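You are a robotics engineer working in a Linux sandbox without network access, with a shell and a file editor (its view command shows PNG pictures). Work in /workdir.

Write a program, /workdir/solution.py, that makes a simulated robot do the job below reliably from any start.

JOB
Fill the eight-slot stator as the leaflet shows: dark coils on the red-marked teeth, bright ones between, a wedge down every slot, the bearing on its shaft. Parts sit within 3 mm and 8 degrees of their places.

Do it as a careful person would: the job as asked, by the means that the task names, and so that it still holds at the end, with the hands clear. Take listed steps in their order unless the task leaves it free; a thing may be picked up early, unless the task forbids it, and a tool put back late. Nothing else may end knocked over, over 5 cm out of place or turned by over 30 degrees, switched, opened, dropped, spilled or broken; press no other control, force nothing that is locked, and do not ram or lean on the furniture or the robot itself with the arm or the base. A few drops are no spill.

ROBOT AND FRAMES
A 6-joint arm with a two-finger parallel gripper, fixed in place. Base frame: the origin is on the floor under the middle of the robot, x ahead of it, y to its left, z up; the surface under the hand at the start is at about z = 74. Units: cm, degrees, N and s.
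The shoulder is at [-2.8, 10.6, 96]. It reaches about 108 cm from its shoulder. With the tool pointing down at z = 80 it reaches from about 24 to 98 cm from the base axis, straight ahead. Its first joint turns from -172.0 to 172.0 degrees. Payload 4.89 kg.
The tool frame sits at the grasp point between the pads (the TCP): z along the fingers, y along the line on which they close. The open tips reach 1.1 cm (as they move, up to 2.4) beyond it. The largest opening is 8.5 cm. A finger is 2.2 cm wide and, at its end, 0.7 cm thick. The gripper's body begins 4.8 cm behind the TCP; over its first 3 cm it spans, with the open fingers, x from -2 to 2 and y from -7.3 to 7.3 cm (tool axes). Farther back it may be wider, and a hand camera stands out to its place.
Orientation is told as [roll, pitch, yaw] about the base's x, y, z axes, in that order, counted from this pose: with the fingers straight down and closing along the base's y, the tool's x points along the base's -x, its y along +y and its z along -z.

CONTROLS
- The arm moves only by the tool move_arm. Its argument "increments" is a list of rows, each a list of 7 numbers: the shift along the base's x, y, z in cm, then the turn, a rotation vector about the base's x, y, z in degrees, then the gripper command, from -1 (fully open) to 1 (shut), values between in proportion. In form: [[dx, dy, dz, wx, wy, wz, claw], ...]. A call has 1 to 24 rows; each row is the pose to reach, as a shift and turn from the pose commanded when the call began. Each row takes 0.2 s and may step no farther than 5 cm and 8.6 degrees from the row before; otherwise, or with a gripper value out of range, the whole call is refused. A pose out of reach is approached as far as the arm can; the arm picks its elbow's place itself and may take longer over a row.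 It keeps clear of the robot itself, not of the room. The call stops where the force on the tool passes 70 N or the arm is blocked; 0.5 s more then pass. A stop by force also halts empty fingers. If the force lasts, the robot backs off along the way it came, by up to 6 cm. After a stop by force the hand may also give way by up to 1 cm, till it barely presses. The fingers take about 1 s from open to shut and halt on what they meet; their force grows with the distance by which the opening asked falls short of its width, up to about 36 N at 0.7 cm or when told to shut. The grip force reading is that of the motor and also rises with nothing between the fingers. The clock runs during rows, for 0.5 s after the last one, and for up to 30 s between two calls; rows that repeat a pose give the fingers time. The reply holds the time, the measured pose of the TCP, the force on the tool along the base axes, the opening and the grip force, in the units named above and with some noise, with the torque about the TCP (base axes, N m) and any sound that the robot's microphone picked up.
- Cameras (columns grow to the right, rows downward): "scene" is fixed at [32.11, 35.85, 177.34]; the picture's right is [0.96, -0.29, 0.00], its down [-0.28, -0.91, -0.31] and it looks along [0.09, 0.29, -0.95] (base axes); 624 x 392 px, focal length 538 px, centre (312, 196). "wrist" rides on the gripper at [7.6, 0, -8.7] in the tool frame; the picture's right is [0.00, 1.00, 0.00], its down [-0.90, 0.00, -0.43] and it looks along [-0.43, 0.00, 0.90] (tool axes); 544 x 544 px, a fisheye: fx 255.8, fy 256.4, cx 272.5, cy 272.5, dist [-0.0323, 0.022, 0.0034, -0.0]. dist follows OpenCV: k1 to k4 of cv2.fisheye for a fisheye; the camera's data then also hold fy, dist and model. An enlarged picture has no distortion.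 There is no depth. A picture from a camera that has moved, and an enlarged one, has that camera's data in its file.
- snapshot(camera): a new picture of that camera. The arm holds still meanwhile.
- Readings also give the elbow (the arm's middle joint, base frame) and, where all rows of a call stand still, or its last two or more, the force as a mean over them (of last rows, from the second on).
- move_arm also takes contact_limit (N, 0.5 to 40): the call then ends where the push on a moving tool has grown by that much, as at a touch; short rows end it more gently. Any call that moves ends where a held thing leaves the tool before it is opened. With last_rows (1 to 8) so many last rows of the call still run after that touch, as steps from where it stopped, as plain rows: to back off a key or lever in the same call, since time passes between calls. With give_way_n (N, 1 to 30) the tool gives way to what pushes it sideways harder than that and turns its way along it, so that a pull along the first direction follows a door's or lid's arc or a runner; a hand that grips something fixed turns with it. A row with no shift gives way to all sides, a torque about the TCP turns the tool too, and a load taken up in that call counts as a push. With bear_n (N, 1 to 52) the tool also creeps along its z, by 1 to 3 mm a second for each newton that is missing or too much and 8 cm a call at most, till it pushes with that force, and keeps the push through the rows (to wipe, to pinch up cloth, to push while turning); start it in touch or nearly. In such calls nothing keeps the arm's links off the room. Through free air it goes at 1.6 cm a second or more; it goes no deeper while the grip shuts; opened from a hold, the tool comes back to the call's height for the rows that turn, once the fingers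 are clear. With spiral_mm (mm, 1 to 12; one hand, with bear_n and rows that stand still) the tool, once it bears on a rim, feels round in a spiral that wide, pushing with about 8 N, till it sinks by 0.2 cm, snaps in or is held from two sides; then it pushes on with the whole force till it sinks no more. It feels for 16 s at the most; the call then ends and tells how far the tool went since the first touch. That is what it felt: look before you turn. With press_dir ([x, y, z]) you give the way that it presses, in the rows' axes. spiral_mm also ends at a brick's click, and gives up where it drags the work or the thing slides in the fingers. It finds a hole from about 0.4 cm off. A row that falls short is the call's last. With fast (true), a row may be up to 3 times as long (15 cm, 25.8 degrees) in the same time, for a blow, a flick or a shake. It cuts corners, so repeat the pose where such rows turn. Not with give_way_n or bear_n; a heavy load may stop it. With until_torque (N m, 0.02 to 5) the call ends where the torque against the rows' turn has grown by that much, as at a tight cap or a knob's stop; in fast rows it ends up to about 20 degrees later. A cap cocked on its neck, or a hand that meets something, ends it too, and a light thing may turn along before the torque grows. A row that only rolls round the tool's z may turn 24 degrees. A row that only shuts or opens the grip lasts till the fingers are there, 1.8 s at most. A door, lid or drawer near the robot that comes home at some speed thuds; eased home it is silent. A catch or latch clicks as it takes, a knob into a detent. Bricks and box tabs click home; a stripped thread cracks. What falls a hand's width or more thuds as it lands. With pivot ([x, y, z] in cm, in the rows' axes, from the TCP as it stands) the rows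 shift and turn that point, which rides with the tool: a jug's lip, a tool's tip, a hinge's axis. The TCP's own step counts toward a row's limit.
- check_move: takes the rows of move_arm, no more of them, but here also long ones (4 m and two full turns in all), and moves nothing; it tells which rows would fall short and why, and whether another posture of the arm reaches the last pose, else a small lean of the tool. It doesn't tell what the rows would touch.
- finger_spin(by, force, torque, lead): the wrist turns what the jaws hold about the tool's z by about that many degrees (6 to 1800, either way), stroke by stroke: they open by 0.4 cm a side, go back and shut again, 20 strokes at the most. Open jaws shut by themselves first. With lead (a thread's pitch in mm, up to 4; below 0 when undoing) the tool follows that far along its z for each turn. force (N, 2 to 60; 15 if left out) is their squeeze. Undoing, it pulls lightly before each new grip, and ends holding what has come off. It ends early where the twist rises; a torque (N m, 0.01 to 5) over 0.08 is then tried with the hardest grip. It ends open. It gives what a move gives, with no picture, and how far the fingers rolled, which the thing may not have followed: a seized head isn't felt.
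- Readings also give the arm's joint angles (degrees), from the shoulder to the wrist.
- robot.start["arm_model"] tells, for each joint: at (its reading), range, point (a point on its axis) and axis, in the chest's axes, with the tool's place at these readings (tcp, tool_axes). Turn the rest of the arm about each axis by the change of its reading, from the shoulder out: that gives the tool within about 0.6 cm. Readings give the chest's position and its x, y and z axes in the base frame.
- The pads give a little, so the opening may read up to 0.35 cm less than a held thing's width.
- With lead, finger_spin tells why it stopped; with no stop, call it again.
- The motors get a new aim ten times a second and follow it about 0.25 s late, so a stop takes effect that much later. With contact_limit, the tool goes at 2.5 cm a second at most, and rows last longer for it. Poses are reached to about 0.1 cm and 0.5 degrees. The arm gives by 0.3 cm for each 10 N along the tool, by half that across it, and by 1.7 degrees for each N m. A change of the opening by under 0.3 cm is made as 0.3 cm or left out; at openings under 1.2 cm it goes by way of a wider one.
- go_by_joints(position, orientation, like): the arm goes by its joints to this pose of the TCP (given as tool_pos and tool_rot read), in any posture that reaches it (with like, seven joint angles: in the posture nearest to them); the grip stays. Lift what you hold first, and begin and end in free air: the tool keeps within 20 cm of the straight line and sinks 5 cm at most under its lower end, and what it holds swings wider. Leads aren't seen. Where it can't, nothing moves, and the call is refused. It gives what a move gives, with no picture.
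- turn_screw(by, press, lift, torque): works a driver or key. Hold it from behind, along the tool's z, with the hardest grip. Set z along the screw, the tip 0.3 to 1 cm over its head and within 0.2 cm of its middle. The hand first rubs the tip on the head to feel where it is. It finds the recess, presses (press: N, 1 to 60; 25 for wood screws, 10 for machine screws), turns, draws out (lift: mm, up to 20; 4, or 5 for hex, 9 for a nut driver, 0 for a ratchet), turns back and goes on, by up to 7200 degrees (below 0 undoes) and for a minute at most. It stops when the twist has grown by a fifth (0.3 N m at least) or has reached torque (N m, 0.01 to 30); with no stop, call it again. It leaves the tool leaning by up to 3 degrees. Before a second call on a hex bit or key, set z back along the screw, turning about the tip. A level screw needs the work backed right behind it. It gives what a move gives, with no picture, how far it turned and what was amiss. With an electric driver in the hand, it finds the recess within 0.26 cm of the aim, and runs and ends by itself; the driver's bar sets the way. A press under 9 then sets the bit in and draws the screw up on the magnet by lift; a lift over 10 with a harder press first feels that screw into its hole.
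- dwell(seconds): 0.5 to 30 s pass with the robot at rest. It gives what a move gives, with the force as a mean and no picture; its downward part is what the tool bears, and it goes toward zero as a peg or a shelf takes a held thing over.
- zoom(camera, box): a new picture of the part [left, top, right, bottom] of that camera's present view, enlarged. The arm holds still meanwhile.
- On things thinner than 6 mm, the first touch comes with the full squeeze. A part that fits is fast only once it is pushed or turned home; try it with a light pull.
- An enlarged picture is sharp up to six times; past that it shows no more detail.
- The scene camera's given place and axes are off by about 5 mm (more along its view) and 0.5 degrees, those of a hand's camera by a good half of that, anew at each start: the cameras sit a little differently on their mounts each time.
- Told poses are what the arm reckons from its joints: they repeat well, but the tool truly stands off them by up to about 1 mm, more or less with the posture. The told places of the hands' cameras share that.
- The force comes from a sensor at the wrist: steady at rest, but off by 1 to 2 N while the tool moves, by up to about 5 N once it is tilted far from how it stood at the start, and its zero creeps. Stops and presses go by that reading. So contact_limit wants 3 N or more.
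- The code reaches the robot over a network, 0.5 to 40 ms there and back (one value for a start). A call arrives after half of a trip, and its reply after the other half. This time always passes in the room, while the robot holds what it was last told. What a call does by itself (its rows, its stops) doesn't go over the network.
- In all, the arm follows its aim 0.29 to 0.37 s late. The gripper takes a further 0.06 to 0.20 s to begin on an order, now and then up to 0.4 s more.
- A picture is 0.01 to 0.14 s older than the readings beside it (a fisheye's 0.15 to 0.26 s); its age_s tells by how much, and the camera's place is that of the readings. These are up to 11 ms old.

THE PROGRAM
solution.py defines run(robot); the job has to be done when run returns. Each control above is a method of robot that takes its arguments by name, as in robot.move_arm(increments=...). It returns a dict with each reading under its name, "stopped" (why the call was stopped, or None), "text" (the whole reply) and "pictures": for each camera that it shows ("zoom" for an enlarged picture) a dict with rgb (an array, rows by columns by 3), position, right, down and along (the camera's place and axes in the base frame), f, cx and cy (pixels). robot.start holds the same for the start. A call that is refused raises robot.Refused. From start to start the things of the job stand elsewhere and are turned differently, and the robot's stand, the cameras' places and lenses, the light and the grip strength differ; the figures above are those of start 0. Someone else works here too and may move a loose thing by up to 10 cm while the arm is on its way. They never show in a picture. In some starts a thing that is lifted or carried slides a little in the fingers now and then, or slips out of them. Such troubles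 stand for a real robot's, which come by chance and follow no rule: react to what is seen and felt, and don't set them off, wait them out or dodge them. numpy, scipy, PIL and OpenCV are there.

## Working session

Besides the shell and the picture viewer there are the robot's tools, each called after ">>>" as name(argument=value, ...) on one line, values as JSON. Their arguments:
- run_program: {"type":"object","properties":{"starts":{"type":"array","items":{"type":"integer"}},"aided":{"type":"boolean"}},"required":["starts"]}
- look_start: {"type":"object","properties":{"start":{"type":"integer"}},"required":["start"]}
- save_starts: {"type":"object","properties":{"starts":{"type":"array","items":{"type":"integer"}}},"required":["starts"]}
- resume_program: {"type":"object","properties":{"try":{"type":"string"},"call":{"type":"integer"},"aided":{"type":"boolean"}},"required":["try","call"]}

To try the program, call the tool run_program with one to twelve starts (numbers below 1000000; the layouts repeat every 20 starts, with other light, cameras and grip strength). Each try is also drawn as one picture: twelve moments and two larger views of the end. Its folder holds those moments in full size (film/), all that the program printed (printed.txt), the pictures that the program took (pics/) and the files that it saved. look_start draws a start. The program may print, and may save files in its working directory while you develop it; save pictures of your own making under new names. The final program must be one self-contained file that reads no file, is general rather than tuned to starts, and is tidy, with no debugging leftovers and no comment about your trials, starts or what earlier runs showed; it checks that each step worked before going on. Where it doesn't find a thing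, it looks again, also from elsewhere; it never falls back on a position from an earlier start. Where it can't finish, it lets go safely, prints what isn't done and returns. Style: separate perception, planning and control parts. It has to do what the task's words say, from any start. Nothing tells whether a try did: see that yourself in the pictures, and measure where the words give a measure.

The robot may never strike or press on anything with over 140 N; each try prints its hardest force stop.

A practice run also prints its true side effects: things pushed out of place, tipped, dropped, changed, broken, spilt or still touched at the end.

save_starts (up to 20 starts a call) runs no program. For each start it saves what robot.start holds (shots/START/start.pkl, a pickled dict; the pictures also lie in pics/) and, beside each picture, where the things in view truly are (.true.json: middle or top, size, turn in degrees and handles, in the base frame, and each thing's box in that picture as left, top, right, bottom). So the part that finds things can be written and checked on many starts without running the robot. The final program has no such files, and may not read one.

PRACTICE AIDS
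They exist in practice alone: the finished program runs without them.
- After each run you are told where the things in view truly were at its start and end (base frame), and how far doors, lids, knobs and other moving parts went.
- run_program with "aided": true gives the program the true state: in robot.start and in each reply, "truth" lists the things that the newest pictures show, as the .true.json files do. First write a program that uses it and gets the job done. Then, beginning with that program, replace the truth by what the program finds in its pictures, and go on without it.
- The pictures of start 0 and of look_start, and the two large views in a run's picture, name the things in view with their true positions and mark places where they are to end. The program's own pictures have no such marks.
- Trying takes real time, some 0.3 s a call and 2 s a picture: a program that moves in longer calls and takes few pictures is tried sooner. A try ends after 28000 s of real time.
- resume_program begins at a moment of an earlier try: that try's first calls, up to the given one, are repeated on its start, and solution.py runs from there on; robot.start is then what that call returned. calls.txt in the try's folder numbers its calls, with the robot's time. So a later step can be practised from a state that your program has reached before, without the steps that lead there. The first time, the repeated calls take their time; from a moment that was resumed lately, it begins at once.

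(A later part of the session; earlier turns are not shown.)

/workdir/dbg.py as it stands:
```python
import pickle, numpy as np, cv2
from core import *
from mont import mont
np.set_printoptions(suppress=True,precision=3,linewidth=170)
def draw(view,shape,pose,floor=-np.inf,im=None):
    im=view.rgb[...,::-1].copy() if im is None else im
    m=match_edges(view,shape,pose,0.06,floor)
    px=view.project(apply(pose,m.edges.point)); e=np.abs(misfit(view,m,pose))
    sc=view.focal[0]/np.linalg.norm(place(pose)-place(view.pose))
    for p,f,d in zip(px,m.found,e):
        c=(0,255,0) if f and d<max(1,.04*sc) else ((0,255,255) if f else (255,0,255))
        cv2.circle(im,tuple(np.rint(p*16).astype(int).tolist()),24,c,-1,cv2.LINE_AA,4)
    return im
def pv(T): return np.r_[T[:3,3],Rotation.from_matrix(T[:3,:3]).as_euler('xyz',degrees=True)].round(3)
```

```bash
cd /workdir && cat src/e_planning.py src/f_control.py
```

```text
# ======================================================================================
# Planning: reach and free room
# ======================================================================================

class Arm:
    """The arm's kinematics, from the model that the robot gives."""

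    MARGIN = 12.0       # degrees kept from each joint's limits

    def __init__(self, start):
        model = start['arm_model']
        chest = frame(*start['chest position'])
        chest[:3, :3] = np.transpose(start['chest axes'])
        limits = np.array(model['range'])
        used = limits[:, 1] > limits[:, 0]
        self.points = apply(chest, model['point'])[used]
        self.axes = unit(np.array(model['axis']) @ chest[:3, :3].T)[used]
        self.home = np.array(model['at'])[used]
        self.low, self.high = (limits[used] + (self.MARGIN, -self.MARGIN)).T
        self.tool = frame(*start['tool_pos'], *start['tool_rot'])
        self.base = self.points[0]

    def forward(self, joints):
        """The hand's pose, and the joints' places and axes."""
        turns = Rotation.from_rotvec(self.axes * (joints - self.home)[:, None], degrees=True)
        chain, axes, points = np.eye(4), [], []
        for turn, axis, point in zip(turns.as_matrix(), self.axes, self.points):
            axes.append(chain[:3, :3] @ axis)
            points.append(apply(chain, point))
            link = np.eye(4)
            link[:3, :3], link[:3, 3] = turn, point - turn @ point
            chain = chain @ link
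        return chain @ self.tool, np.array(points), np.array(axes)

    def bearing_of(self, pose):
        return heading(place(pose) - self.base)

    def guess(self, pose):
        """Rough joint angles for a hand that points down."""
        joints = self.home.copy()
        swing = wrap(self.bearing_of(pose) - self.bearing_of(self.tool))
        joints[0] += swing
        joints[-1] = wrap(joints[-1] + swing - heading(pose[:, 1]) + heading(self.tool[:, 1]))
        return joints

    def solve(self, pose):
        """The joint angles for a pose in the arm's present posture, or None."""
        joints = self.guess(pose)
        for _ in range(18):
            now, points, axes = self.forward(joints)
            error = np.r_[place(pose) - place(now), untwist(pose @ inverse(now))[3:]]
            if np.abs(error).max() < 0.05:
                return np.r_[joints[:-1], wrap(joints[-1])]
            slope = np.c_[np.radians(np.cross(axes, place(now) - points)), axes].T
            change = np.linalg.solve(slope.T @ slope + 1e-4 * np.eye(6), slope.T @ error)
            joints += change / max(1.0, np.abs(change).max() / 20)
        return None

    def links(self, pose):
        """Points along the forearm and the wrist for a pose, or None if it is out of reach."""
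        joints = self.solve(pose)
        if joints is None or (joints < self.low).any() or (joints > self.high).any():
            return None
        _, _, elbow, first, second, _ = self.forward(joints)[1]
        return np.vstack([np.linspace(elbow, first, 5), second])

    def turn_between(self, start, goal):
        """The turn about the vertical that leads to `goal` within the wrist's range."""
        first, last = (self.guess(pose) if joints is None else joints
                       for pose, joints in ((p, self.solve(p)) for p in (start, goal)))
        change = last - first
        return change[0] - change[-1]


def tip_length(gap):
    """How far the finger tips reach beyond the TCP; they swing on links 5.6 cm long."""
    return np.sqrt(5.6 ** 2 - (gap / 2 - 0.66) ** 2) - 3.2


def tip_corners(gap):
    return np.array(mirrored([(PAD_HALF_WIDTH, gap / 2, -tip_length(gap))]))


@functools.lru_cache(maxsize=None)
def hand_outline(gap):
    """Points on the fingers, the gripper, the wrist and the hand camera."""
    inner, tip, links = gap / 2, -tip_length(gap), 6.2 + gap / 8
    profile = np.array([(tip, PAD_HALF_WIDTH, inner, inner + 0.7),
                        (tip + 1.0, PAD_HALF_WIDTH, inner, inner + 0.7),
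                        (tip + 1.1, PAD_HALF_WIDTH, inner, inner + 1.35),
                        (1.0, 1.4, inner, inner + 1.8), (3.0, 1.8, inner, inner + 2.6),
                        (4.8, 2.0, 0.0, links), (7.8, 3.8, 0.0, links),
                        (12.0, 4.0, 0.0, 4.0), (18.0, 5.0, 0.0, 5.0), (28.0, 6.5, 0.0, 6.5)])
    points = []
    for z in np.r_[tip + np.arange(0, 3.4, 0.55), np.arange(2, 9, 1.4), np.arange(10, 29, 3)]:
        wide, near, far = (np.interp(z, profile[:, 0], profile[:, k]) for k in (1, 2, 3))
        points += [(x, y, z) for x in (0.25 * wide, wide) for y in np.linspace(near, far, 3)]
    camera = itertools.product((-10.0, -7.6, -5.0), (-2.5, 0.0, 2.5), (8.0, 10.0, 12.0))
    return np.vstack([mirrored(points), list(camera)])


# A box whose upright edges are rounded by `radius`, which adds to its width.
Box = namedtuple('Box', 'pose half radius')


def distance_to(box, points):
    beyond = np.maximum(np.abs(apply(inverse(box.pose), points)) - box.half, 0)
    level = np.maximum(np.linalg.norm(beyond[:, :2], axis=1) - box.radius, 0)
    return np.hypot(level, beyond[:, 2]).min()


class Room:
    """What the hand has to keep clear of."""

    SUNK = 0.45     # the tops of things on which parts lie count as this much lower

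    def __init__(self, stator, bench):
        self.bench, self.table = bench, bench[2, 3]
        self.walls = [Box(bench @ frame(BACK_WALL + 50), (50, 200, 200), 0.0),
                      Box(bench @ frame(0, -RIGHT_WALL - 50), (200, 50, 200), 0.0),
                      Box(bench @ frame(-72, -RIGHT_WALL, 23), (50, WINDOW_SILL, 2), 0.0),
                      Box(bench @ frame(0, KIT_HALF_WIDTH + 50), (50, 50, 6), 0.0)]
        self.leaflet, self.trays, self.parts = [], [], []
        self.touched, self.barred = [], []
        self.set_stator(stator)

    def set_stator(self, stator):
        foot = stator @ frame(z=-STATOR_HEIGHT)
        self.stator, self.middle = stator, place(foot)
        self.work = [Box(stator @ frame(z=-1.3), (0, 0, 1.9), TOOTH_TIP + 0.1),
                     Box(stator, (0, 0, SHAFT_TOP), 0.8), Box(foot, (3.3, 3.3, 7.0), 0.0),
                     Box(foot, (6.0, 6.0, TRAY_FLOOR - self.SUNK), 0.0)]

    def add_leaflet(self, foot, half_width):
        depth = 12.0
        pose = foot @ frame(pitch=LEAFLET_LEAN) @ frame(depth, 0, LEAFLET_HEIGHT / 2)
        self.leaflet = [Box(pose, (depth, half_width, LEAFLET_HEIGHT / 2), 0.0)]

    def add_tray(self, parts):
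        """The tray that holds these parts upright."""
        points = np.float32([place(part.pose)[:2] for part in parts
                             if abs(foot_of(part)[2] - self.table - TRAY_FLOOR) < 0.5])
        if len(points) >= 4:
            centre, size, yaw = cv2.minAreaRect(points)
            half = (*(np.array(size) / 2 + 3.0), TRAY_TOP - self.SUNK)
            self.trays.append(Box(frame(*centre, self.table, yaw=yaw), half, 0.0))

    def add_touch(self, hand, gap):
        """Remembers that something stands under the finger tips."""
        self.touched += [Box(hand @ frame(0, side * (gap / 2 + 0.35), -tip_length(gap) - 1.0),
                             (0.6, 0.1, 1.0), 0.0) for side in (-1, 1)]

    def may_hold(self, part):
        """Whether a part can really be where it seems to be."""
        return (foot_of(part)[2] > self.table - 0.8
                and all(distance_to(box, [place(part.pose)]) > 0.3 for box in self.leaflet))

    def admits_links(self, points):
        return all(distance_to(box, points) > LINK_RADIUS
                   for box in self.walls + self.leaflet + self.work)

    def is_barred(self, hand):
        """Whether the arm was stopped on its way to a pose much like this one."""
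        return any((np.array(separation(hand, pose)) < (6, 20)).all() for pose in self.barred)

    def clearance(self, hand, gap, load=(), at_work=False):
        outline = hand_outline(round(gap, 1))
        points = apply(hand, np.vstack([outline, np.reshape(load, (-1, 3))]))
        boxes = self.walls + self.leaflet + self.trays + self.touched + self.work[3 * at_work:]
        boxes += [Box(part.pose, np.maximum(part.kind.half - 0.15, 0), 0.0) for part in self.parts]
        spare = np.where(outline[:, 2] < 0, self.SUNK, -0.5)
        heights = points[:len(outline), 2] - self.table + spare
        return min(heights.min(), *(distance_to(box, points) for box in boxes))


# ======================================================================================
# Planning: seats, grasps and routes
# ======================================================================================

# A part goes to its seat against the direction `way`; `mouth` cm out it may first touch, and
# `wait` leads from the seat to where it is held up for a last look. `outward` is radial.
Seat = namedtuple('Seat', 'name kind pose way mouth wait outward')
Grip = namedtuple('Grip', 'pose axis width')
Plan = namedtuple('Plan', 'grip hold seat alike')

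SPARE = 1.0         # how much wider than a part the fingers open
LEANS = (0, -8, 8, -16, 16, -24, 24, -30, 30, -38, 38, -46, 46, -54, 54)


def seats_of(stator):
    seats = []
    for index in range(8):
        tooth = stator @ frame(yaw=45 * index)
        home = tooth @ frame(HUB_RADIUS + COIL_HALF[0], 0, -TOOTH_HEIGHT / 2)
        way = tooth[:3, 0]
        seats.append(Seat(f'tooth {index + 1}', BRIGHT_COIL if index % 2 else DARK_COIL, home,
                          way, TOOTH_TIP - HUB_RADIUS, 3.8 * way + 3.0 * UP, way))
        slot = tooth @ frame(yaw=22.5)
        home = slot @ frame(GROOVE_RADIUS, 0, WEDGE_HEAD - WEDGE_HALF[2], yaw=90)
        seats.append(Seat(f'slot {index + 1}', WEDGE, home, UP, 3.0, 4.8 * UP, slot[:3, 0]))
    home = stator @ frame(z=SHAFT_SHOULDER + BEARING_HALF[2])
    return seats + [Seat('the shaft', BEARING, home, UP, SHAFT_TOP - SHAFT_SHOULDER, 5.8 * UP, 0 * UP)]


def table_seat(kind, pose):
    return Seat(None, kind, pose, UP, 0.0, 3.0 * UP, 0 * UP)


def hand_around(point, closing, lean, depth, width):
    """The hand's pose with `point` amid its pads, `depth` cm over their lowest corner."""
    pose = frame(*point)
    ahead = unit(np.cross(closing, UP))
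    pose[:3, :3] = np.column_stack([ahead, closing, np.cross(ahead, closing)])
    slope, side = max(np.tan(np.radians(abs(lean))), 1e-6), 1 if lean >= 0 else -1
    chord = depth * slope, max(-depth / slope,
                               depth * slope - 2 * PAD_HALF_WIDTH / np.cos(np.radians(lean)))
    return (pose @ frame(-side * np.mean(chord), 0, -depth, pitch=lean)
            @ frame(-side * PAD_HALF_WIDTH, 0, tip_length(width)))


def grips_on(part):
    """The ways to grip a part: closing along one of its level axes and leaning about that."""
    kind, pose = part.kind, part.pose
    height = half_height(kind, pose)
    if kind is BEARING:
        ways = [(1, (pose @ frame(yaw=yaw))[:3, 1]) for yaw in range(0, 360, 15)]
    else:
        ways = [(axis, side * pose[:3, axis]) for axis in range(3) for side in (-1, 1)]
    flattest = min(abs(closing[2]) for _, closing in ways)
    for axis, closing in ways:
        if abs(closing[2]) > flattest + 0.2:
            continue
        if kind is WEDGE and axis == 1:
            upward = unit(UP - closing[2] * closing)
            point, depth = place(pose) + (height - 0.75) / upward[2] * upward, 0.75
        elif kind is WEDGE:
            point, depth = apply(pose, (0, 0, 0 if axis == 2 else 1.15)), 0.45
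        else:
            point, depth = place(pose) + 0.8 * (height > 2) * UP, 1.2
        above_foot = point[2] - foot_of(part)[2] - abs(closing[2]) * kind.half[axis]
        depth = max(0.1, min(depth, above_foot - min(0.2, 0.2 * height)))
        width = 2 * kind.half[axis]
        for lean in LEANS:
            yield Grip(hand_around(point, closing, lean, depth, width), axis, width)


def approach_to(grasp):
    """The poses from which the hand goes down to a grasp, and through which it leaves."""
    above = shifted(grasp, 1.5 * UP)
    return above @ frame(z=4.0), above


def hand_at_seat(plan):
    return plan.seat.pose @ plan.alike @ inverse(plan.hold)


def load_of(plan):
    """The corners of the held part in the hand's frame."""
    return apply(plan.hold, plan.seat.kind.half * list(itertools.product((-1, 1), repeat=3)))


def entry_depth(plan):
    """How far short of home the fingers can lead a part, and how far is enough to let go."""
    seat = plan.seat
    if seat.kind is BEARING:
        return -0.5, 3.0
    tips = apply(hand_at_seat(plan), tip_corners(plan.grip.width)) - place(seat.pose)
    if seat.kind is WEDGE:
        return max(1.5 - tips[:, 2].min(), 0.6), 1.8
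    return np.clip(0.35 - (tips @ seat.way).min(), 1.3, 1.6), 1.8


def seat_admits(plan):
    """Whether the fingers, gripping so, find room at the seat."""
    seat, grip, hand = plan.seat, plan.grip, hand_at_seat(plan)
    lean, outward = tilt(hand), hand[:3, 2] @ seat.outward
    if seat.name is None:
        return lean < 48 and abs(hand[2, 1]) < 0.2
    if seat.kind is WEDGE and grip.axis == 0:
        return lean < 62 and outward > -0.1
    return (grip.axis == 1 and lean < (17 if seat.way[2] else 31) and outward > -0.3
            and entry_depth(plan)[0] < 1.62)


def entry_offsets(seat):
    """Where to try a part in turn, as outward, across and up, if it misses its opening."""
    if seat.kind is BEARING:
        return [0 * UP] * 2 + [0.15 * frame(yaw=yaw)[:3, 0] for yaw in range(0, 360, 60)]
    if seat.kind is WEDGE:
        return [(size, 0, 0) for size in (0, 0.08, -0.08, 0.16, -0.16)] + [(0, 0.3, 0), (0, -0.3, 0)]
    return [(0, 0, size) for size in (0, 0.12, -0.12, 0.25, -0.25)] + [(0, 0.12, 0), (0, -0.12, 0)]


class Planner:
    def __init__(self, arm, room, camera):
        self.arm, self.room, self.camera = arm, room, camera

    def reaches(self, pose):
        links = self.arm.links(pose)
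        return links is not None and self.room.admits_links(links)

    def free(self, pose, gap, margin, **options):
        return (self.room.clearance(pose, gap, **options) > margin
                and not self.room.is_barred(pose) and self.reaches(pose))

    def drawn_in(self, pose):
        """The pose, drawn towards the base or off the wall as far as it takes to reach it."""
        ways = unit((self.arm.base - place(pose)) * (1, 1, 0)), self.room.bench[:3, 1]
        nearer = (shifted(pose, way * pull) for pull in range(0, 24, 2) for way in ways)
        return next((near for near in nearer if self.reaches(near)), pose)

    def calibration_pose(self, attitude):
        """A hand pose that shows the stator from above, with the given roll, pitch and turn."""
        roll, pitch, turn = attitude
        stator = self.room.stator
        pose = frame(*place(stator), roll, pitch, self.arm.bearing_of(stator) + turn)
        return self.drawn_in(pose @ frame(*((-1.7, 0, 19.5) - self.camera)))

    def vantage(self, eye, yaw, gap):
        """A free pose that puts the hand camera at `eye` or over it, near the given yaw."""
        poses = [frame(*(eye + rise * UP), yaw=yaw + turn) @ frame(*-self.camera)
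                 for turn in (0, 60, -60, 120, -120, 180) for rise in (0, 3, 6, 9)]
        fallback = shifted(poses[0], 18 * UP)
        return next((p for p in poses if self.free(p, gap, 2.0)), self.drawn_in(fallback))

    def crossing(self, start, goal, height, turn, skirt):
        """Poses across at a height; with `skirt` they go round the stator rather than over it."""
        unturned = frame(yaw=-turn) @ goal
        first, last = (place(pose) - self.room.middle for pose in (start, goal))
        radii = np.linalg.norm(first[:2]), np.linalg.norm(last[:2])
        sweep = wrap(heading(last) - heading(first))
        poses = []
        for share in np.linspace(0, 1, 9):
            pose = frame(yaw=share * turn) @ blend(start, unturned, share)
            offset = (1 - share) * first + share * last
            if skirt and min(radii) > 3 and 0 < share < 1:
                radius = max(9.5, np.linalg.norm(offset[:2]))
                offset = radius * frame(yaw=heading(first) + share * sweep)[:3, 0]
            pose[:3, 3] = *(self.room.middle + offset)[:2], height
            poses.append(self.drawn_in(pose))
        return poses

    def route(self, start, goal, gap, load=(), rise=0.0):
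        """The lowest free way to a pose for the hand and what it holds, or one `rise` higher."""
        def clear(poses, margin):
            return all(self.room.clearance(pose, gap, load) > margin
                       for a, b in zip(poses, poses[1:]) for pose in between(a, b, 2.0, 15.0))

        turn = self.arm.turn_between(start, goal)
        short = separation(start, goal)[0] < 15 and abs(turn) < 45 and not rise
        if short and clear([start, goal], 1.5):
            return [goal]
        lowest = max(start[2, 3], goal[2, 3], self.room.table + 12) + rise
        for height in np.arange(lowest, max(lowest + 1, self.room.table + 30), 3):
            poses = self.crossing(start, goal, height, turn, len(load) > 0)
            if clear(poses, 0.6 if len(load) else 1.5):
                break
        return poses + [goal]

    def options(self, grip, hold, seats):
        """The ways to bring a part, held so, to one of the seats, each with its cost."""
        wrist = self.arm.guess(grip.pose)[-1]
        facing = abs(wrap(heading(grip.pose[:, 0]) - self.arm.bearing_of(grip.pose)))
        for rank, seat in enumerate(seats):
            for plan in filter(seat_admits, (Plan(grip, hold, seat, a) for a in seat.kind.alike)):
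                hand = hand_at_seat(plan)
                yield (10 * (tilt(grip.pose) + tilt(hand)) + facing + 60 * rank
                       + 0.5 * abs(self.arm.guess(hand)[-1] - wrist) + 400 * (grip.axis != 1)
                       + 500 * (hand[:3, 2] @ seat.outward < -0.05)), plan

    def to_seats(self, part, seats):
        """The plainest way to take a part and bring it to one of the seats, or None."""
        options = [option for grip in grips_on(part)
                   for option in self.options(grip, inverse(grip.pose) @ part.pose, seats)]
        takes = {}
        for _, plan in sorted(options, key=lambda option: option[0]):
            if id(plan.grip) not in takes:
                takes[id(plan.grip)] = self.can_take(plan.grip)
            if takes[id(plan.grip)] and self.can_bring(plan):
                return plan
        return None

    def to_table(self, plan):
        """A way to put the held part down on the table, upright if that can be done."""
        kind = plan.seat.kind
        for stance in kind.rests:
            options = self.options(plan.grip, plan.hold, self.table_seats(kind, stance))
            for _, found in sorted(options, key=lambda option: option[0]):
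                if self.can_bring(found):
                    return found
        return None

    def can_take(self, grip):
        ready, above = approach_to(grip.pose)
        poses = grip.pose, above, blend(above, ready, 0.5), ready
        gap = grip.width + SPARE
        return (all(self.free(pose, gap, 0.3) for pose in poses)
                and all(self.room.clearance(shifted(ready, rise * UP), gap) > 0.3
                        for rise in (2, 4, 6, 9)))

    def can_bring(self, plan):
        hand = hand_at_seat(plan)
        on_stator = plan.seat.name is not None
        return all(self.free(pose, plan.grip.width + SPARE, 1.0 if on_stator else 0.3,
                             at_work=on_stator) for pose in (hand, shifted(hand, plan.seat.wait)))

    def pushing_pose(self, seat, near):
        """The upright hand's pose, turned like `near`, when it has pushed a part home."""
        if seat.kind is BEARING:
            to_tips, width = -0.4 * UP, 2 * BEARING_HALF[1]
        elif seat.kind is WEDGE:
            to_tips, width = WEDGE_HALF[2] * UP, 0.0
        else:
            to_tips = (COIL_HALF[0] + PAD_HALF_WIDTH) * seat.way + (TOOTH_HEIGHT / 2 + 0.3) * UP
            width = 0.0
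        poses = [hand_around(place(seat.pose) + to_tips, (seat.pose @ alike)[:3, 1], 0, 0, width)
                 for alike in seat.kind.alike]
        return min(poses, key=lambda pose: (not self.reaches(pose), separation(near, pose)[1]))

    def table_seats(self, kind, stance):
        """Places on the free table, on the robot's side of the stator."""
        def room_at(spot):
            return min([8.0] + [level_distance(place(p.pose), spot) for p in self.room.parts])

        attitude = attitude_of(stance)
        toward = heading(self.arm.base - self.room.middle)
        spot = max((apply(frame(*self.room.middle, yaw=toward + turn), (16, 0, 0))
                    for turn in (0, 25, -25)), key=room_at)
        middle = spot + half_height(kind, attitude) * UP
        return [table_seat(kind, frame(*middle, yaw=toward + yaw) @ attitude)
                for yaw in range(0, stance.period, 30)]

    def onward(self, part, seats):
        """A plan that brings a part to a seat or, failing that, stands it on the table."""
        plan = self.to_seats(part, seats)
        if plan is None and part.kind is not BEARING:
            plan = self.to_seats(part, self.table_seats(part.kind, part.kind.rests[0]))
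        return plan

    def next_move(self, part, seats):
        """A plan that gets a part on, if need be by first laying it where there is room."""
        plan = self.onward(part, seats)
        if plan is None and any(self.can_take(grip) for grip in grips_on(part)):
            stances = part.kind.rests[part.kind is not BEARING:]
            handy = [seat for stance in stances for seat in self.table_seats(part.kind, stance)
                     if self.onward(Part(part.kind, seat.pose, 1.0), seats)]
            plan = self.to_seats(part, handy)
        return plan


# ======================================================================================
# Control
# ======================================================================================

class Slipped(Exception):
    """The part has left the fingers."""


class Hand:
    """Moves the gripper to absolute poses and keeps its latest readings."""

    FAST, SLOW = 4.5, 0.7       # cm a row
    TURN = 8.0                  # degrees a row
    ROWS = 21
    SIDE_STIFFNESS = 70.0       # N a cm

    def __init__(self, robot):
        self.robot = robot
        self.read(robot.start)
        self.aim = self.pose
        self.opening = self.gap
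        self.held_width = None

    def read(self, reply):
        self.pose = frame(*reply['tool_pos'], *reply['tool_rot'])
        self.force = np.array(reply.get('mean force', reply['contact_force']))
        self.gap = reply['finger_gap']

    def row(self, pose):
        shift, turn = place(pose) - place(self.aim), untwist(pose @ inverse(self.aim))[3:]
        claw = np.clip(1 - 2 * self.opening / MAX_GAP, -1, 1)
        return [float(value) for value in (*shift, *turn, claw)]

    def move(self, *poses, step=FAST, rest=0, **limits):
        """Goes through the poses; False if something stopped it."""
        path = [self.aim]
        for pose in poses:
            path += between(path[-1], pose, step, self.TURN)
        for first in range(1, len(path), self.ROWS):
            batch = path[first:first + self.ROWS]
            if first + self.ROWS >= len(path):
                batch += batch[-1:] * rest
            reply = self.robot.move_arm(increments=[self.row(pose) for pose in batch], **limits)
            self.read(reply)
            self.aim = self.aim_after(reply['stopped'], batch[-1])
            if self.held_width and ('left the tool' in str(reply['stopped']) or not self.spans(
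                    self.held_width)):
                self.held_width = None
                raise Slipped
            if reply['stopped']:
                return False
        return True

    def aim_after(self, stopped, end):
        """The pose that the robot takes as commanded after a call."""
        if not stopped:
            return end
        if "row's line" not in stopped:
            return self.pose
        line = place(end) - place(self.aim)
        return blend(self.aim, end, (place(self.pose) - place(self.aim)) @ line / (line @ line))

    def shift(self, by, **options):
        return self.move(shifted(self.aim, by), **options)

    def feel(self, pose, step):
        """Goes slowly towards a pose until it touches something; how many cm were left."""
        self.move(pose, step=step, contact_limit=4.0)
        return separation(self.aim, pose)[0]

    def press(self, pose, limit, step=0.22):
        """Steps towards a pose, yielding sideways; True if it met a push of `limit` newtons."""
        way = unit(place(pose) - place(self.aim))
        unloaded, aside = self.force, np.zeros(3)
        for stop in between(self.aim, pose, step, self.TURN):
            self.move(shifted(stop, aside))
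            push = self.force - unloaded
            against = -push @ way
            side = push + against * way
            if against > limit or np.linalg.norm(side) > 12.0:
                note('press', against=against, aside=np.linalg.norm(aside), left=(place(pose) - place(self.pose)) @ way)
                return True
            if np.linalg.norm(side) > 2.0:
                aside += unit(side) * min(0.1, np.linalg.norm(side) / self.SIDE_STIFFNESS)
        note('press', against=against, aside=np.linalg.norm(aside), left=(place(pose) - place(self.pose)) @ way)
        return False

    def spans(self, width):
        return max(0.12, width - 0.55) < self.gap < width + 0.35

    def open(self, gap):
        self.opening, self.held_width = gap, None
        self.move(self.aim, rest=1)

    def grip(self, width):
        """Shuts the fingers; True if they hold something of that width."""
        self.opening = 0.0
        self.move(self.aim, rest=2)
        self.held_width = width if self.spans(width) else None
        return self.held_width is not None
```

```bash
cd /workdir && cat src/g_job.py src/z_dev.py
```

```text
# ======================================================================================
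# The job
# ======================================================================================

class GiveUp(Exception):
    """The job cannot be finished."""


class Blocked(GiveUp):
    """The arm does not get to a pose."""


class Job:
    """Fills the seats in the leaflet's order and checks each one."""

    CALIBRATION = [(0, 0, 0), (0, 0, 100), (22, 0, 0), (0, -25, 0), (-22, 0, 0), (0, 0, -100)]
    HOME_TOLERANCE = 0.2

    def __init__(self, robot):
        self.hand = Hand(robot)
        self.eyes = Eyes(robot, self.hand)
        self.arm = Arm(robot.start)
        self.room = self.planner = None
        self.seats, self.filled = {}, set()
        self.refuted = []

    def do(self):
        self.find_stator()
        self.survey()
        for kinds in (DARK_COIL, BRIGHT_COIL), (WEDGE, BEARING):
            for kind in kinds:
                self.fill(kind)
            self.review(kinds)

    def open_seats(self, kind):
        return [seat for seat in self.seats.values()
                if seat.kind is kind and seat.name not in self.filled]

    def known(self, kind):
        return [part for part in self.room.parts if part.kind is kind]

    def travel(self, goal, load=()):
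        """Goes to a pose; if something is in the way, backs off and tries once higher up."""
        hand = self.hand
        for rise in (0, 8):
            start, gap = hand.aim, max(hand.gap, hand.opening)
            arrived = hand.move(*self.planner.route(start, goal, gap, load, rise), rest=2)
            distance, angle = separation(hand.pose, goal)
            if arrived and distance < 0.4 and angle < 1.5:
                return
            note('astray', distance=distance, angle=angle, goal=goal)
            hand.aim = hand.pose
            hand.move(shifted(between(hand.pose, start, 3.0, 10.0)[0], 2 * UP), step=1.0)
        self.room.barred.append(goal)
        raise Blocked('the arm cannot get to where it has to be')

    def look_from(self, eyes, point, radius, yaw=None, load=()):
        """Close views of a point with the hand camera at each of the places `eyes`."""
        yaw = heading(self.room.bench[:, 0]) if yaw is None else yaw
        views = []
        for eye in eyes:
            self.travel(self.planner.vantage(eye, yaw, self.hand.opening), load)
            views.append(self.eyes.close(point, radius))
        return views

    # ---------------------------------------------------------------- the stator

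    def set_scene(self, stator):
        outward = self.arm.bearing_of(stator)
        bench = frame(*(place(stator) - STATOR_HEIGHT * UP),
                      yaw=outward + (heading(stator[:, 0]) - outward + 45) % 90 - 45)
        self.room = Room(stator, bench)
        self.planner = Planner(self.arm, self.room, place(self.eyes.mount))

    def set_seats(self):
        def roominess(seat):
            """Seats to the near left and right have most room, so they are kept for last."""
            return -abs(abs(wrap(heading(seat.outward) - heading(self.room.bench[:, 0]))) - 115)

        self.seats = {seat.name: seat for seat in sorted(seats_of(self.room.stator), key=roominess)}

    def stator_sightings(self):
        """Rough poses of the stator, from the first pictures and then from other places."""
        yield spot_stator(self.eyes.first)
        for swing in (45, 70, 25):
            goal = frame(*self.arm.base[:2], TABLE_Z + 42, yaw=swing) @ frame(45)
            self.hand.move(frame(*place(self.hand.aim)[:2], goal[2, 3],
                                 yaw=heading(self.hand.aim[:, 0])), goal, rest=2)
            yield spot_stator([self.eyes.wide(), self.eyes.scene()])

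    def find_stator(self):
        """Measures the stator and, on it, the hand camera's true place."""
        for rough in filter(None, self.stator_sightings()):
            near, views, fits = rough.pose, [], []
            for attitude in self.CALIBRATION:
                self.set_scene(near)
                self.travel(self.planner.calibration_pose(attitude))
                view = self.eyes.close(place(near), 7.5 if fits else 9.5)
                found = fit_stator(view, place(near))
                if found:
                    views.append(view)
                    fits.append(found)
                    near = fits[0].pose
                elif not fits:
                    break
            if len(fits) >= 5:
                stator, offset, error = calibrate(views, fits)
                if error < 1.0:
                    self.eyes.offset = offset
                    self.eyes.align()
                    self.set_scene(shifted(stator, -self.eyes.bias))
                    self.set_seats()
                    note('stator', pose=self.room.stator, offset=offset, bias=self.eyes.bias, mount=self.eyes.mount, error=error, s=[f.support for f in fits])
                    return
        raise GiveUp('the stator was not found')

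    def stator_stays(self):
        """Whether the marks that show past the hand are where they were."""
        stator = self.room.stator
        seen = support(self.eyes.close(place(stator), 7.5), STATOR, stator, tolerance=0.1)
        note('stays', seen=seen)
        return seen > 0.1

    def track_stator(self, load=()):
        """Measures the stator again from above, in case it has been pushed."""
        stator = self.room.stator
        for radius, within in ((7.5, 1.5), (19, 12), (7.5, 1.5)):
            view, = self.look_from([place(stator) + 21 * UP], place(stator), radius, load=load)
            found = refit_stator(view, stator, within)
            stator = stator if found is None else found
            if found is not None and within < 2:
                distance, angle = separation(self.room.stator, stator)
                if distance > 0.1 or angle > 1.0:
                    self.room.set_stator(stator)
                    self.set_seats()
                return view
        raise GiveUp('the stator is no longer seen')

    # ---------------------------------------------------------------- finding parts

    def overhead(self, centre, radius):
        """Two views from high over a place, the one from the robot's side first."""
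        views = []
        for ahead in (-4, 10):
            pose = frame(*centre[:2], self.room.table + 30, yaw=heading(self.room.bench[:, 0]))
            pose = pose @ frame(ahead)
            while self.room.clearance(pose, MAX_GAP) < 2.5 and pose[2, 3] < self.room.table + 42:
                pose = shifted(pose, UP)
            self.travel(self.planner.drawn_in(pose))
            views.append(self.eyes.close(centre, radius))
        return views

    def survey(self):
        """Finds the leaflet, the trays and the parts that stand ready."""
        room = self.room
        self.hand.opening = MAX_GAP
        self.travel(self.planner.drawn_in(room.bench @ frame(6, 0, 36)))
        leaflet = find_leaflet(self.eyes.wide(), place(room.bench))
        if leaflet:
            room.add_leaflet(*leaflet)
        parts = []
        for side in (-26, 0, 26):
            centre = apply(room.bench, (2, side, TRAY_FLOOR))
            views = self.overhead(centre, 17)
            for kind in filter(self.open_seats, KINDS):
                parts += find_parts(views, kind, kind.rests[:1], centre, 24, 10, 0.7)
        room.parts = [part for part in room.parts if abs(part.pose[2, 2]) < 0.95]
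        parts = distinct(p for p in parts if self.is_new(p) and apart(p, self.refuted, 1.0))
        note('survey', leaflet=leaflet, parts=[(p.kind.name, p.pose, p.support) for p in parts])
        for kind in KINDS:
            room.parts += [part for part in parts if part.kind is kind][:self.lacking(kind)]
        room.trays = []
        room.add_tray(self.known(DARK_COIL) + self.known(BRIGHT_COIL))
        room.add_tray(self.known(WEDGE))

    def lacking(self, kind):
        return max(0, len(self.open_seats(kind)) - len(self.known(kind)))

    def is_new(self, part):
        seated = [self.seats[name] for name in self.filled]
        return (self.room.may_hold(part) and apart(part, self.room.parts, 1.5)
                and apart(part, seated, 1.2))

    def lookouts(self, near):
        """Places to search, each with its size and two views of it; `near` comes first."""
        room = self.room
        if near is not None:
            centre = np.r_[near[:2], room.table + TRAY_FLOOR]
            yield centre, 13, self.overhead(centre, 13)
        for ahead, side in ((2, 0), (2, -26), (2, 26), (-18, -15), (-18, 15)):
            centre = apply(room.bench, (ahead, side, TRAY_FLOOR))
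            yield centre, 17, self.overhead(centre, 17)
        for turn in (180, 90, -90, 0):
            outward = frame(*room.middle, yaw=heading(room.bench[:, 0]) + turn)
            centre = apply(outward, (5, 0, TRAY_FLOOR))
            eyes = [apply(outward, (16, side, 24)) for side in (-5, 5)]
            yield centre, 7, self.look_from(eyes, centre, 9)

    def search(self, kind, near=None):
        """Looks, however they lie, for the parts of a kind that are still lacking."""
        if not self.lacking(kind):
            return
        tried = []
        self.hand.opening = MAX_GAP
        for centre, radius, views in self.lookouts(near):
            hints = find_parts(views, kind, kind.rests, centre, 1.3 * radius, 10, 0.4)
            if level_distance(centre, self.room.middle) < radius:
                top = place(self.room.stator) + 0.6 * UP
                hints += find_parts(views, kind, kind.rests, top, 8, 10, 0.4)
            hints = [hint for hint in distinct(hints) if self.is_new(hint) and apart(hint, tried)]
            note('search', hints=[(h.pose, h.support) for h in hints])
            for hint in hints[:3]:
                tried.append(hint)
                self.room.parts += filter(None, [self.examine(hint)])
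                if not self.lacking(kind):
                    return

    def examine(self, hint, yaw=None):
        """The part's exact pose from two close views, or None if it is not there."""
        point = place(hint.pose)
        yaw = heading(self.room.bench[:, 0]) if yaw is None else yaw
        over = frame(*point, yaw=yaw)
        if level_distance(point, self.room.middle) < 11 and point[2] < self.room.table + 7:
            over = frame(*point, yaw=heading(self.room.middle - point))
        aside = min((apply(over, (-6, side, 19)) for side in (-7, 7)),
                    key=lambda eye: level_distance(eye, self.arm.base))
        views = self.look_from([aside, apply(over, (-7.6, 0, 16.5))], point, 4.5, yaw)
        part = measure_part(views[::-1], hint)
        note('examine', kind=hint.kind.name, was=hint.pose, found=[(part.pose, part.support)] if part else [])
        return part if part and part.support > 0.6 and self.is_new(part) else None

    # ---------------------------------------------------------------- one kind of part

    def fill(self, kind):
        def urgency(part):
            """Parts astray come first, unless they had to be put off; then the nearest."""
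            on_stator = foot_of(part)[2] > self.room.table + 6
            return (sum(not apart(part, [other]) for other in put_off), not on_stator,
                    abs(part.pose[2, 2]) > 0.95, level_distance(place(part.pose), self.arm.base))

        put_off = []
        for _ in range(2 * len(self.open_seats(kind)) + 10):
            if not self.open_seats(kind):
                return
            if not self.known(kind):
                self.search(kind)
            if not self.known(kind):
                raise GiveUp(f'no further {kind.name} was found')
            part = min(self.known(kind), key=urgency)
            self.room.parts = [other for other in self.room.parts if other is not part]
            if not self.advance(part):
                put_off.append(part)
        if self.open_seats(kind):
            raise GiveUp(f'a {kind.name} would not go to its place')

    def advance(self, hint):
        """Brings one part a step on; False if it stays where it was."""
        kind, seats = hint.kind, self.open_seats(hint.kind)
        plan = self.planner.to_seats(hint, seats)
        self.hand.opening = plan.grip.width + SPARE if plan else 5.0
        part = self.examine(hint, heading(plan.grip.pose[:, 1]) - 90 if plan else None)
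        if part is None:
            note('gone')
            self.refuted.append(hint)
            self.survey()
            self.search(kind, place(hint.pose))
            return True
        plan = self.planner.next_move(part, seats)
        note('plan', part=part.pose, plan=plan and (plan.grip.pose, plan.grip.axis, plan.hold, plan.seat.name, hand_at_seat(plan)))
        try:
            if plan is None or not self.pick(part, plan):
                self.room.parts.append(part)
                return False
            self.room.touched = []
            self.deliver(plan, part)
        except Slipped:
            note('lost')
            self.recover(kind, plan.seat.name)
        return True

    def deliver(self, plan, part):
        """Brings the held part to its seat or, failing that, puts it down."""
        try:
            if plan.seat.name is None:
                return self.put_down(plan)
            if self.install(plan):
                return None
        except Blocked:
            if self.hand.held_width is None:
                raise
        back = plan._replace(seat=table_seat(part.kind, part.pose), alike=np.eye(4))
        return self.put_down(self.planner.to_table(plan) or back)

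    def recover(self, kind, seat_name):
        """Finds a part again that has slipped out of the fingers."""
        where, seat = place(self.hand.pose), self.seats.get(seat_name)
        self.hand.shift(4 * UP, step=1.5)
        if seat and level_distance(where, place(seat.pose)) < 4.5:
            out = self.inspect(seat)
            if out is not None and self.finish(seat, out):
                return
        self.search(kind, where)

    # ---------------------------------------------------------------- handling

    def pick(self, part, plan):
        hand, grasp, width = self.hand, plan.grip.pose, plan.grip.width
        ready, above = approach_to(grasp)
        hand.opening = gap = width + SPARE
        try:
            self.travel(ready)
        except Blocked:
            return False
        left = hand.feel(above, 0.5) + 1.5
        if left < 1.6 and half_height(part.kind, part.pose) < 0.3:
            # A flat wedge is gripped with the tips level with what it lies on.
            left = hand.feel(shifted(grasp, -0.6 * UP), 0.08) - 0.6
            hand.shift((tip_length(width) - tip_length(gap)) * grasp[2, 2] * UP)
        elif left < 1.6:
            left = hand.feel(grasp, 0.25)
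        if left > 0.35:
            self.room.add_touch(hand.pose, gap)
        elif not hand.grip(width):
            hand.open(gap)
        note('grip', ok=hand.held_width is not None, left=left)
        if hand.aim[2, 3] < above[2, 3]:
            hand.move(above, step=hand.SLOW)
        hand.move(ready, step=2.0)
        return hand.held_width is not None

    def carry(self, plan):
        """Brings the part up to its seat; gives the plan for how it is held, and if it slid."""
        kind = plan.seat.kind
        self.travel(shifted(hand_at_seat(plan), plan.seat.wait), load_of(plan))
        view = self.eyes.close(place(self.hand.pose @ plan.hold), 3.7)
        hold, slid = measure_hold(view, kind, plan.hold)
        note('held', kind=kind.name, hold=plan.hold, found=hold, slid=slid)
        # Of a wedge held by its faces the camera sees only the edge: too little to tell a slide.
        if slid and kind is WEDGE and plan.grip.axis == 1:
            return plan, True
        return plan._replace(hold=hold), False

    def put_down(self, plan):
        hand, width, seat = self.hand, plan.grip.width, plan.seat
        pose = hand_at_seat(self.carry(plan)[0])
        hand.move(shifted(pose, 2.0 * UP), step=1.0)
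        left = hand.feel(shifted(pose, -0.6 * UP), 0.1)
        note('down', left=left)
        hand.open(width + SPARE)
        if seat.kind is WEDGE and plan.grip.axis == 1:
            # Shutting once more squares the wedge up, so that it stays standing.
            hand.grip(width)
            hand.open(width + SPARE)
        hand.move(*approach_to(hand.aim)[::-1], step=1.0)
        self.room.parts.append(Part(seat.kind, seat.pose, 1.0))

    def install(self, plan):
        """Leads the held part into its seat, feeling for the opening; False if it stays held."""
        hand = self.hand
        for attempt, offset in enumerate(entry_offsets(plan.seat)):
            plan, unsure = self.carry(plan)
            if attempt == 1 or not self.stator_stays():
                self.track_stator(load_of(plan))
                plan = plan._replace(seat=self.seats[plan.seat.name])
                if not self.planner.can_bring(plan):
                    return False
                plan, unsure = self.carry(plan)
            if unsure:
                return False
            seat, (depth, enough) = plan.seat, entry_depth(plan)
            home = shifted(hand_at_seat(plan), apply(frame(yaw=heading(seat.outward)), offset))
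            hand.move(shifted(home, (seat.mouth + 0.8) * seat.way), step=1.2)
            hand.move(shifted(home, (seat.mouth + 0.2) * seat.way))
            hand.press(shifted(home, depth * seat.way), 6.0)
            out = (place(hand.pose) - place(home)) @ seat.way
            note('enter', out=out, ok=bool(out < enough))
            if out < enough:
                self.release(plan, out)
                return True
            hand.move(shifted(hand.aim, (seat.mouth + 0.8 - out) * seat.way), step=hand.SLOW)
        return False

    def release(self, plan, out):
        """Lets go of a part that has entered its seat, and sees it home."""
        hand, seat = self.hand, plan.seat
        hand.open(plan.grip.width + (SPARE if seat.way[2] else 0.6))
        hand.shift(3.2 * UP, step=1.0)
        if not self.finish(seat, out):
            self.search(seat.kind, place(seat.pose))

    def finish(self, seat, out):
        """Pushes a part home until both touch and sight say that it is; False if it is gone."""
        for force in (5.0, 10.0, 18.0, 28.0):
            felt = out
            if seat.kind is not BEARING or out > self.HOME_TOLERANCE:
                felt = self.push_home(seat, out, force)
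            out = felt
            if felt is None or seat.way[2]:
                seen = self.inspect(seat)
                if seen is None:
                    return False
                out = seen if felt is None or seen > felt + 0.3 else felt
            if out <= self.HOME_TOLERANCE:
                self.filled.add(seat.name)
                return True
        raise GiveUp(f'the {seat.kind.name} on {seat.name} does not go home')

    def push_home(self, seat, out, force):
        """Pushes with the shut tips, or grips the bearing; tells how far out it felt a stop."""
        hand, width = self.hand, 2 * BEARING_HALF[1]
        home = self.planner.pushing_pose(seat, hand.aim)
        start = shifted(home, max(out, 0.0) * seat.way)
        if seat.kind is BEARING:
            hand.opening = width + SPARE
            self.hover(shifted(home, (seat.mouth + 1.5) * UP))
            hand.feel(start, 0.3)
            met = hand.grip(width) and hand.press(shifted(home, -1.2 * UP), force)
        else:
            hand.opening = 0.0
            start = shifted(start, 0.35 * seat.way)
            self.hover(shifted(start, 1.4 * UP))
            hand.move(start, step=1.0)
            met = (out > 0.3 and hand.press(shifted(home, 0.3 * seat.way), force)
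                   or hand.press(shifted(home, -0.5 * seat.way), force, 0.12))
        felt = (place(hand.pose) - place(home)) @ seat.way
        note('felt', out=felt, met=bool(met))
        if seat.kind is BEARING:
            hand.open(width + SPARE)
        hand.move(shifted(hand.aim, 0.6 * seat.way), shifted(hand.aim, 0.6 * seat.way + 4 * UP),
                  step=1.0)
        return felt if met else None

    def hover(self, pose):
        """Goes to a pose just over the work: straight if it is near, else by way of higher up."""
        distance, angle = separation(self.hand.aim, pose)
        if distance > 6 or angle > 20:
            self.hand.shift(3 * UP)
            self.travel(shifted(pose, 3 * UP))
        self.hand.move(pose, step=1.5, rest=2)

    # ---------------------------------------------------------------- checking

    def inspect(self, seat):
        """How far the part on a seat stands out, or None if two pairs of views show none there."""
        self.hand.opening = 6.0
        yaw = heading(self.hand.aim[:, 1]) - 90
        outward = seat.outward if seat.outward.any() else -frame(yaw=yaw)[:3, 0]
        over = frame(*place(seat.pose), yaw=heading(outward))
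        for side in (2, -4):
            eyes = apply(over, [(0, -side, 19), (7, side, 19)])
            views = self.look_from(eyes, place(seat.pose) + 0.7 * seat.way, 4.5, yaw)
            out = measure_seating(views, seat)
            if out is not None:
                return out
        return None

    def review(self, kinds):
        """Checks from above that the parts still sit home, and mends what does not."""
        self.hand.opening = MAX_GAP
        views = [self.track_stator()]
        top = place(self.room.stator)
        if kinds[0] is WEDGE:
            views += self.look_from([top + self.room.bench[:3, :3] @ (-5, 5, 21)], top, 7.5)
        for seat in list(self.seats.values()):
            if any(seat.kind is kind for kind in kinds):
                out = measure_seating(views, seat)
                if out is None or out > self.HOME_TOLERANCE:
                    out = self.inspect(seat)
                if out is None or out > self.HOME_TOLERANCE:
                    self.filled.discard(seat.name)
                    if out is not None:
                        self.finish(seat, out)
        for kind in kinds:
            self.fill(kind)

    def withdraw(self):
        """Lets go of what is held, at a touch, and takes the hand away from the work."""
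        hand = self.hand
        try:
            if hand.held_width:
                hand.feel(shifted(hand.aim, (self.room.table - hand.aim[2, 3]) * UP), 0.3)
                hand.open(hand.held_width + SPARE)
        except Slipped:
            pass
        hand.shift(5 * UP, step=1.5)
        if self.room:
            hand.opening = MAX_GAP
            self.travel(self.planner.drawn_in(self.room.bench @ frame(-12, 0, 34)))


def run(robot):
    job = Job(robot)
    try:
        job.do()
    except (GiveUp, Slipped, robot.Refused) as reason:
        print(f'Stopped: {str(reason) or "a part slipped"}')
    try:
        job.withdraw()
    except (GiveUp, robot.Refused) as reason:
        print(f'The hand could not withdraw: {reason}')
    missing = [f'{kind.name} on {seat.name}' for kind in KINDS for seat in job.open_seats(kind)]
    if missing or not job.seats:
        print('Not done:', ', '.join(missing) or 'the whole job')
    else:
        print('The stator is filled.')


# ---------------- development footer ----------------
import pickle, time, traceback, json, glob, os
LOG = []; TAPE = []
STATE = {'calls': 0, 'reply': None, 'truth': None, 'pics': [], 'n': 0}
def pv(T): return np.r_[T[:3,3],Rotation.from_matrix(T[:3,:3]).as_euler('xyz',degrees=True)].round(2).tolist()
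def plain(v):
    if isinstance(v,(tuple,list)): return [plain(x) for x in v]
    return v
def note(tag, **kw):
    kw = {k: plain(v) for k, v in kw.items()}
    r = STATE['reply'] or {}
    LOG.append(dict(tag=tag, call=STATE['calls'], pics=STATE['pics'], truth=STATE['truth'], reply={k:v for k,v in r.items() if k not in ('pictures','truth','text')}, **kw))
    STATE['pics'] = []
def packed(r):
    r = dict(r)
    if r.get('pictures'): r['pictures'] = {k: {**p, 'rgb': cv2.imencode('.png', np.ascontiguousarray(p['rgb']))[1]} for k, p in r['pictures'].items()}
    return r
def unpacked(r):
    r = dict(r)
    if r.get('pictures'): r['pictures'] = {k: {**p, 'rgb': cv2.imdecode(p['rgb'], 1)} for k, p in r['pictures'].items()}
    return r
class Spy:
    def __init__(s, robot, tape=None, upto=0):
        s._r = robot; s.tape = tape; s.upto = upto; s.Refused = robot.Refused; s.warned = False
        s.start = unpacked(tape[0][2]) if tape else robot.start
        STATE['truth'] = s.start.get('truth'); TAPE.append(('start', None, packed(s.start)))
    def __getattr__(s, name):
        def g(**kw):
            k = STATE['calls'] + 1
            if k <= s.upto:
                n, a, r = s.tape[k]; r = unpacked(r)
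                same = n == name and a.keys() == kw.keys() and all(np.shape(a[x]) == np.shape(kw[x]) and (a[x] == kw[x] if isinstance(a[x], str) else np.allclose(a[x], kw[x], atol=0.05)) for x in a)
                if not same and not s.warned: s.warned = True; print('tape differs at call', k, name, n)
            else:
                r = getattr(s._r, name)(**kw)
            STATE['calls'] = k; TAPE.append((name, kw, packed(r)))
            if r.get('truth') is not None: STATE['truth'] = r['truth']
            if r.get('pictures'): STATE['pics'].append(k)
            if 'tool_pos' in r:
                STATE['reply'] = r
                if r['stopped'] or r.get('sound') or 'leant' in r['text']: note('event', stopped=r['stopped'], text=r['text'])
            return r
        return g
_run = run
def run(robot):
    t = time.time(); tape, upto = None, 0
    if os.path.exists('/workdir/resume.json') and robot.start['time_s'] > 0:
        c = json.load(open('/workdir/resume.json')); tape, upto = pickle.load(open(f"/workdir/runs/{c['try']}/tape.pkl", 'rb')), c['call']
    if os.path.exists('/workdir/hook.py'): exec(open('/workdir/hook.py').read(), globals())
    try: _run(Spy(robot, tape, upto))
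    except Exception: print(traceback.format_exc()[-900:])
    note('end')
    pickle.dump(LOG, open('log.pkl', 'wb')); pickle.dump(TAPE, open('tape.pkl', 'wb'))
    print('real', round(time.time() - t), [(e['call'], e['tag']) for e in LOG if e['tag'] in ('gone','lost','astray') or 'leant' in e.get('text','') or e.get('slid')][:10])
```

```bash
cd /workdir && cat build.sh rep.py lg.py && nproc && free -g && df -h . && ls runs
```

```text
cd /workdir; (cat src/[a-g]_*.py; echo; echo 'def note(*a,**k): pass') > core.py; cat src/[a-z]_*.py > solution.py
from lg import *
def f3(T,idx=range(6)): return ' '.join(f'{x:.2f}' if i<3 else f'{x:.1f}' for i,x in enumerate(pv(T)) if i in idx)
def report(run,tags=None):
    d,L=load(run); S=None; line=''
    for e in L:
        t=e['tag']
        if t=='stator': S=e['pose']
        if tags and t not in tags: continue
        if t=='stator': line+=f"S {f3(S)} off {untwist(e['offset']).round(2)} err {e['error']:.2f} {np.round(e['s'],2)}"
        elif t=='survey': line+='\nsurvey '+' '.join(f'{n[0:2]}{s:.2f}' for n,p,s in e['parts'])
        elif t=='examine': line+=f"\n{e['kind'][:2]} c{e['call']} "+(f"{e['found'][0][1]:.2f}" if e['found'] else 'NONE')
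        elif t=='grip': line+=f" |g{'' if e['ok'] else ' STOP'} {e['reply']['finger_gap']} F{np.linalg.norm(e['reply'].get('mean force',0)):.0f}"
        elif t=='held':
            tr=[x for x in e['truth'] or [] if np.linalg.norm(np.array(x['centre'])-e['reply']['tool_pos'])<4 and x['centre'][2]>83.5]
            line+=f" |h {f3(inverse(e['hold'])@e['found'],(0,1,2,4))} t{tr[0]['tilt'] if tr else '?'}"
        elif t=='seating': line+=f" |v {f3(e['off'],(0,1,2,5))} s{e['s']:.2f}"
        elif t=='refit': line+=' |refit '+(f"{f3(e['off'],(0,1,5))} s{e['s']:.2f}" if e['s'] else 'none')
        elif t=='holdfit': line+=f" |k{e['kept'][1]:.2f} m{e['moved'][1]:.2f}"
        elif t=='plan': line+=' |NOPLAN' if not e['plan'] else f" |{e['plan'][3]} ax{e['plan'][1]} l{tilt(e['plan'][0]):.0f}"
        elif t=='press': line+=f" |P{e['against']:.0f}/{e['aside']:.2f}/{e['left']:.2f}"
        elif t=='search': line+='\n search '+str(e['pics'])+' '.join(f"[{f3(inverse(S)@p,(0,1,2))} {s:.2f}]" for p,s in e['hints'][:4])
        elif t=='event': line+=f" |EV{e['call']} {str(e['stopped'])[11:30]} F{e['reply']['contact_force']}"
        else: line+=f" |{t} "+' '.join(f'{v:.2f}' if isinstance(v,float) else str(v)[:30] for k,v in e.items() if k not in('tag','call','pics','truth','reply') and v is not True)
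    print(line)
if __name__=='__main__': report(sys.argv[1],sys.argv[2:])
import pickle,sys,json,glob,os
from dbg import *
def folder(run): return run if os.path.isdir(run) else 'runs/'+run
def load(run): 
    d=folder(run); return d,pickle.load(open(d+'/log.pkl','rb'))
_t={}
def tape(d):
    d=folder(d)
    if d not in _t: _t[d]=pickle.load(open(d+'/tape.pkl','rb'))
    return _t[d]
def picture(d,n):
    p=list(tape(d)[n][2]['pictures'].values())[-1]; return {**p,'rgb':cv2.imdecode(p['rgb'],1)}
def view(d,L,n):
    v=View.of(picture(d,n)); s=tape(d)[0][2]; st=View.of(s['pictures']['wrist'])
    e=[e for e in L if e['tag']=='stator'][-1]; mount=e.get('mount',inverse(frame(*s['tool_pos'],*s['tool_rot']))@st.pose)
    v.pose=shifted(v.pose,-e.get('bias',0*UP)); v.hand=v.pose@inverse(mount); v.pose=v.pose@e['offset']; return v
def sheet(run,first,last,out='pics/a.png',size=256,cols=6):
    ims=[]
    for n,(name,a,r) in enumerate(tape(run)):
        if first<=n<=last and r.get('pictures'):
            im=cv2.resize(picture(run,n)['rgb'][...,::-1],(size,size),interpolation=cv2.INTER_AREA); cv2.putText(im,str(n),(3,16),0,0.55,(0,255,0),2); ims.append(im)
    mont(ims,out,min(cols,len(ims)))
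def calls(run,first,last):
    for n,(name,a,r) in enumerate(tape(run)):
        if first<=n<=last:
            if 'tool_pos' in r and name=='move_arm': print(n,len(a['increments']),np.round(a['increments'][-1],2).tolist(),'->',r['tool_pos'],r['tool_rot'],'F',r.get('mean force',r['contact_force']),'g',r['finger_gap'],(r['stopped'] or '')[:60],r.get('sound') or '')
            else: print(n,name)
2
               total        used        free      shared  buff/cache   available
Mem:               3           0           3           0           0           3
Swap:              0           0           0
Filesystem      Size  Used Avail Use% Mounted on
/dev/vda        252G  2.3G   79G   3% /
002_start1
004_start2
005_start2
006_start2
007_start2
008_start2
009_start11
009_start13
009_start3
009_start6
009_start7
009_start9
012_start0
013_start0
014_start0
014_start1
014_start5
015_start0
015_start13
015_start3
016_start0
016_start13
016_start7
017_start0
018_start0
018_start13
```

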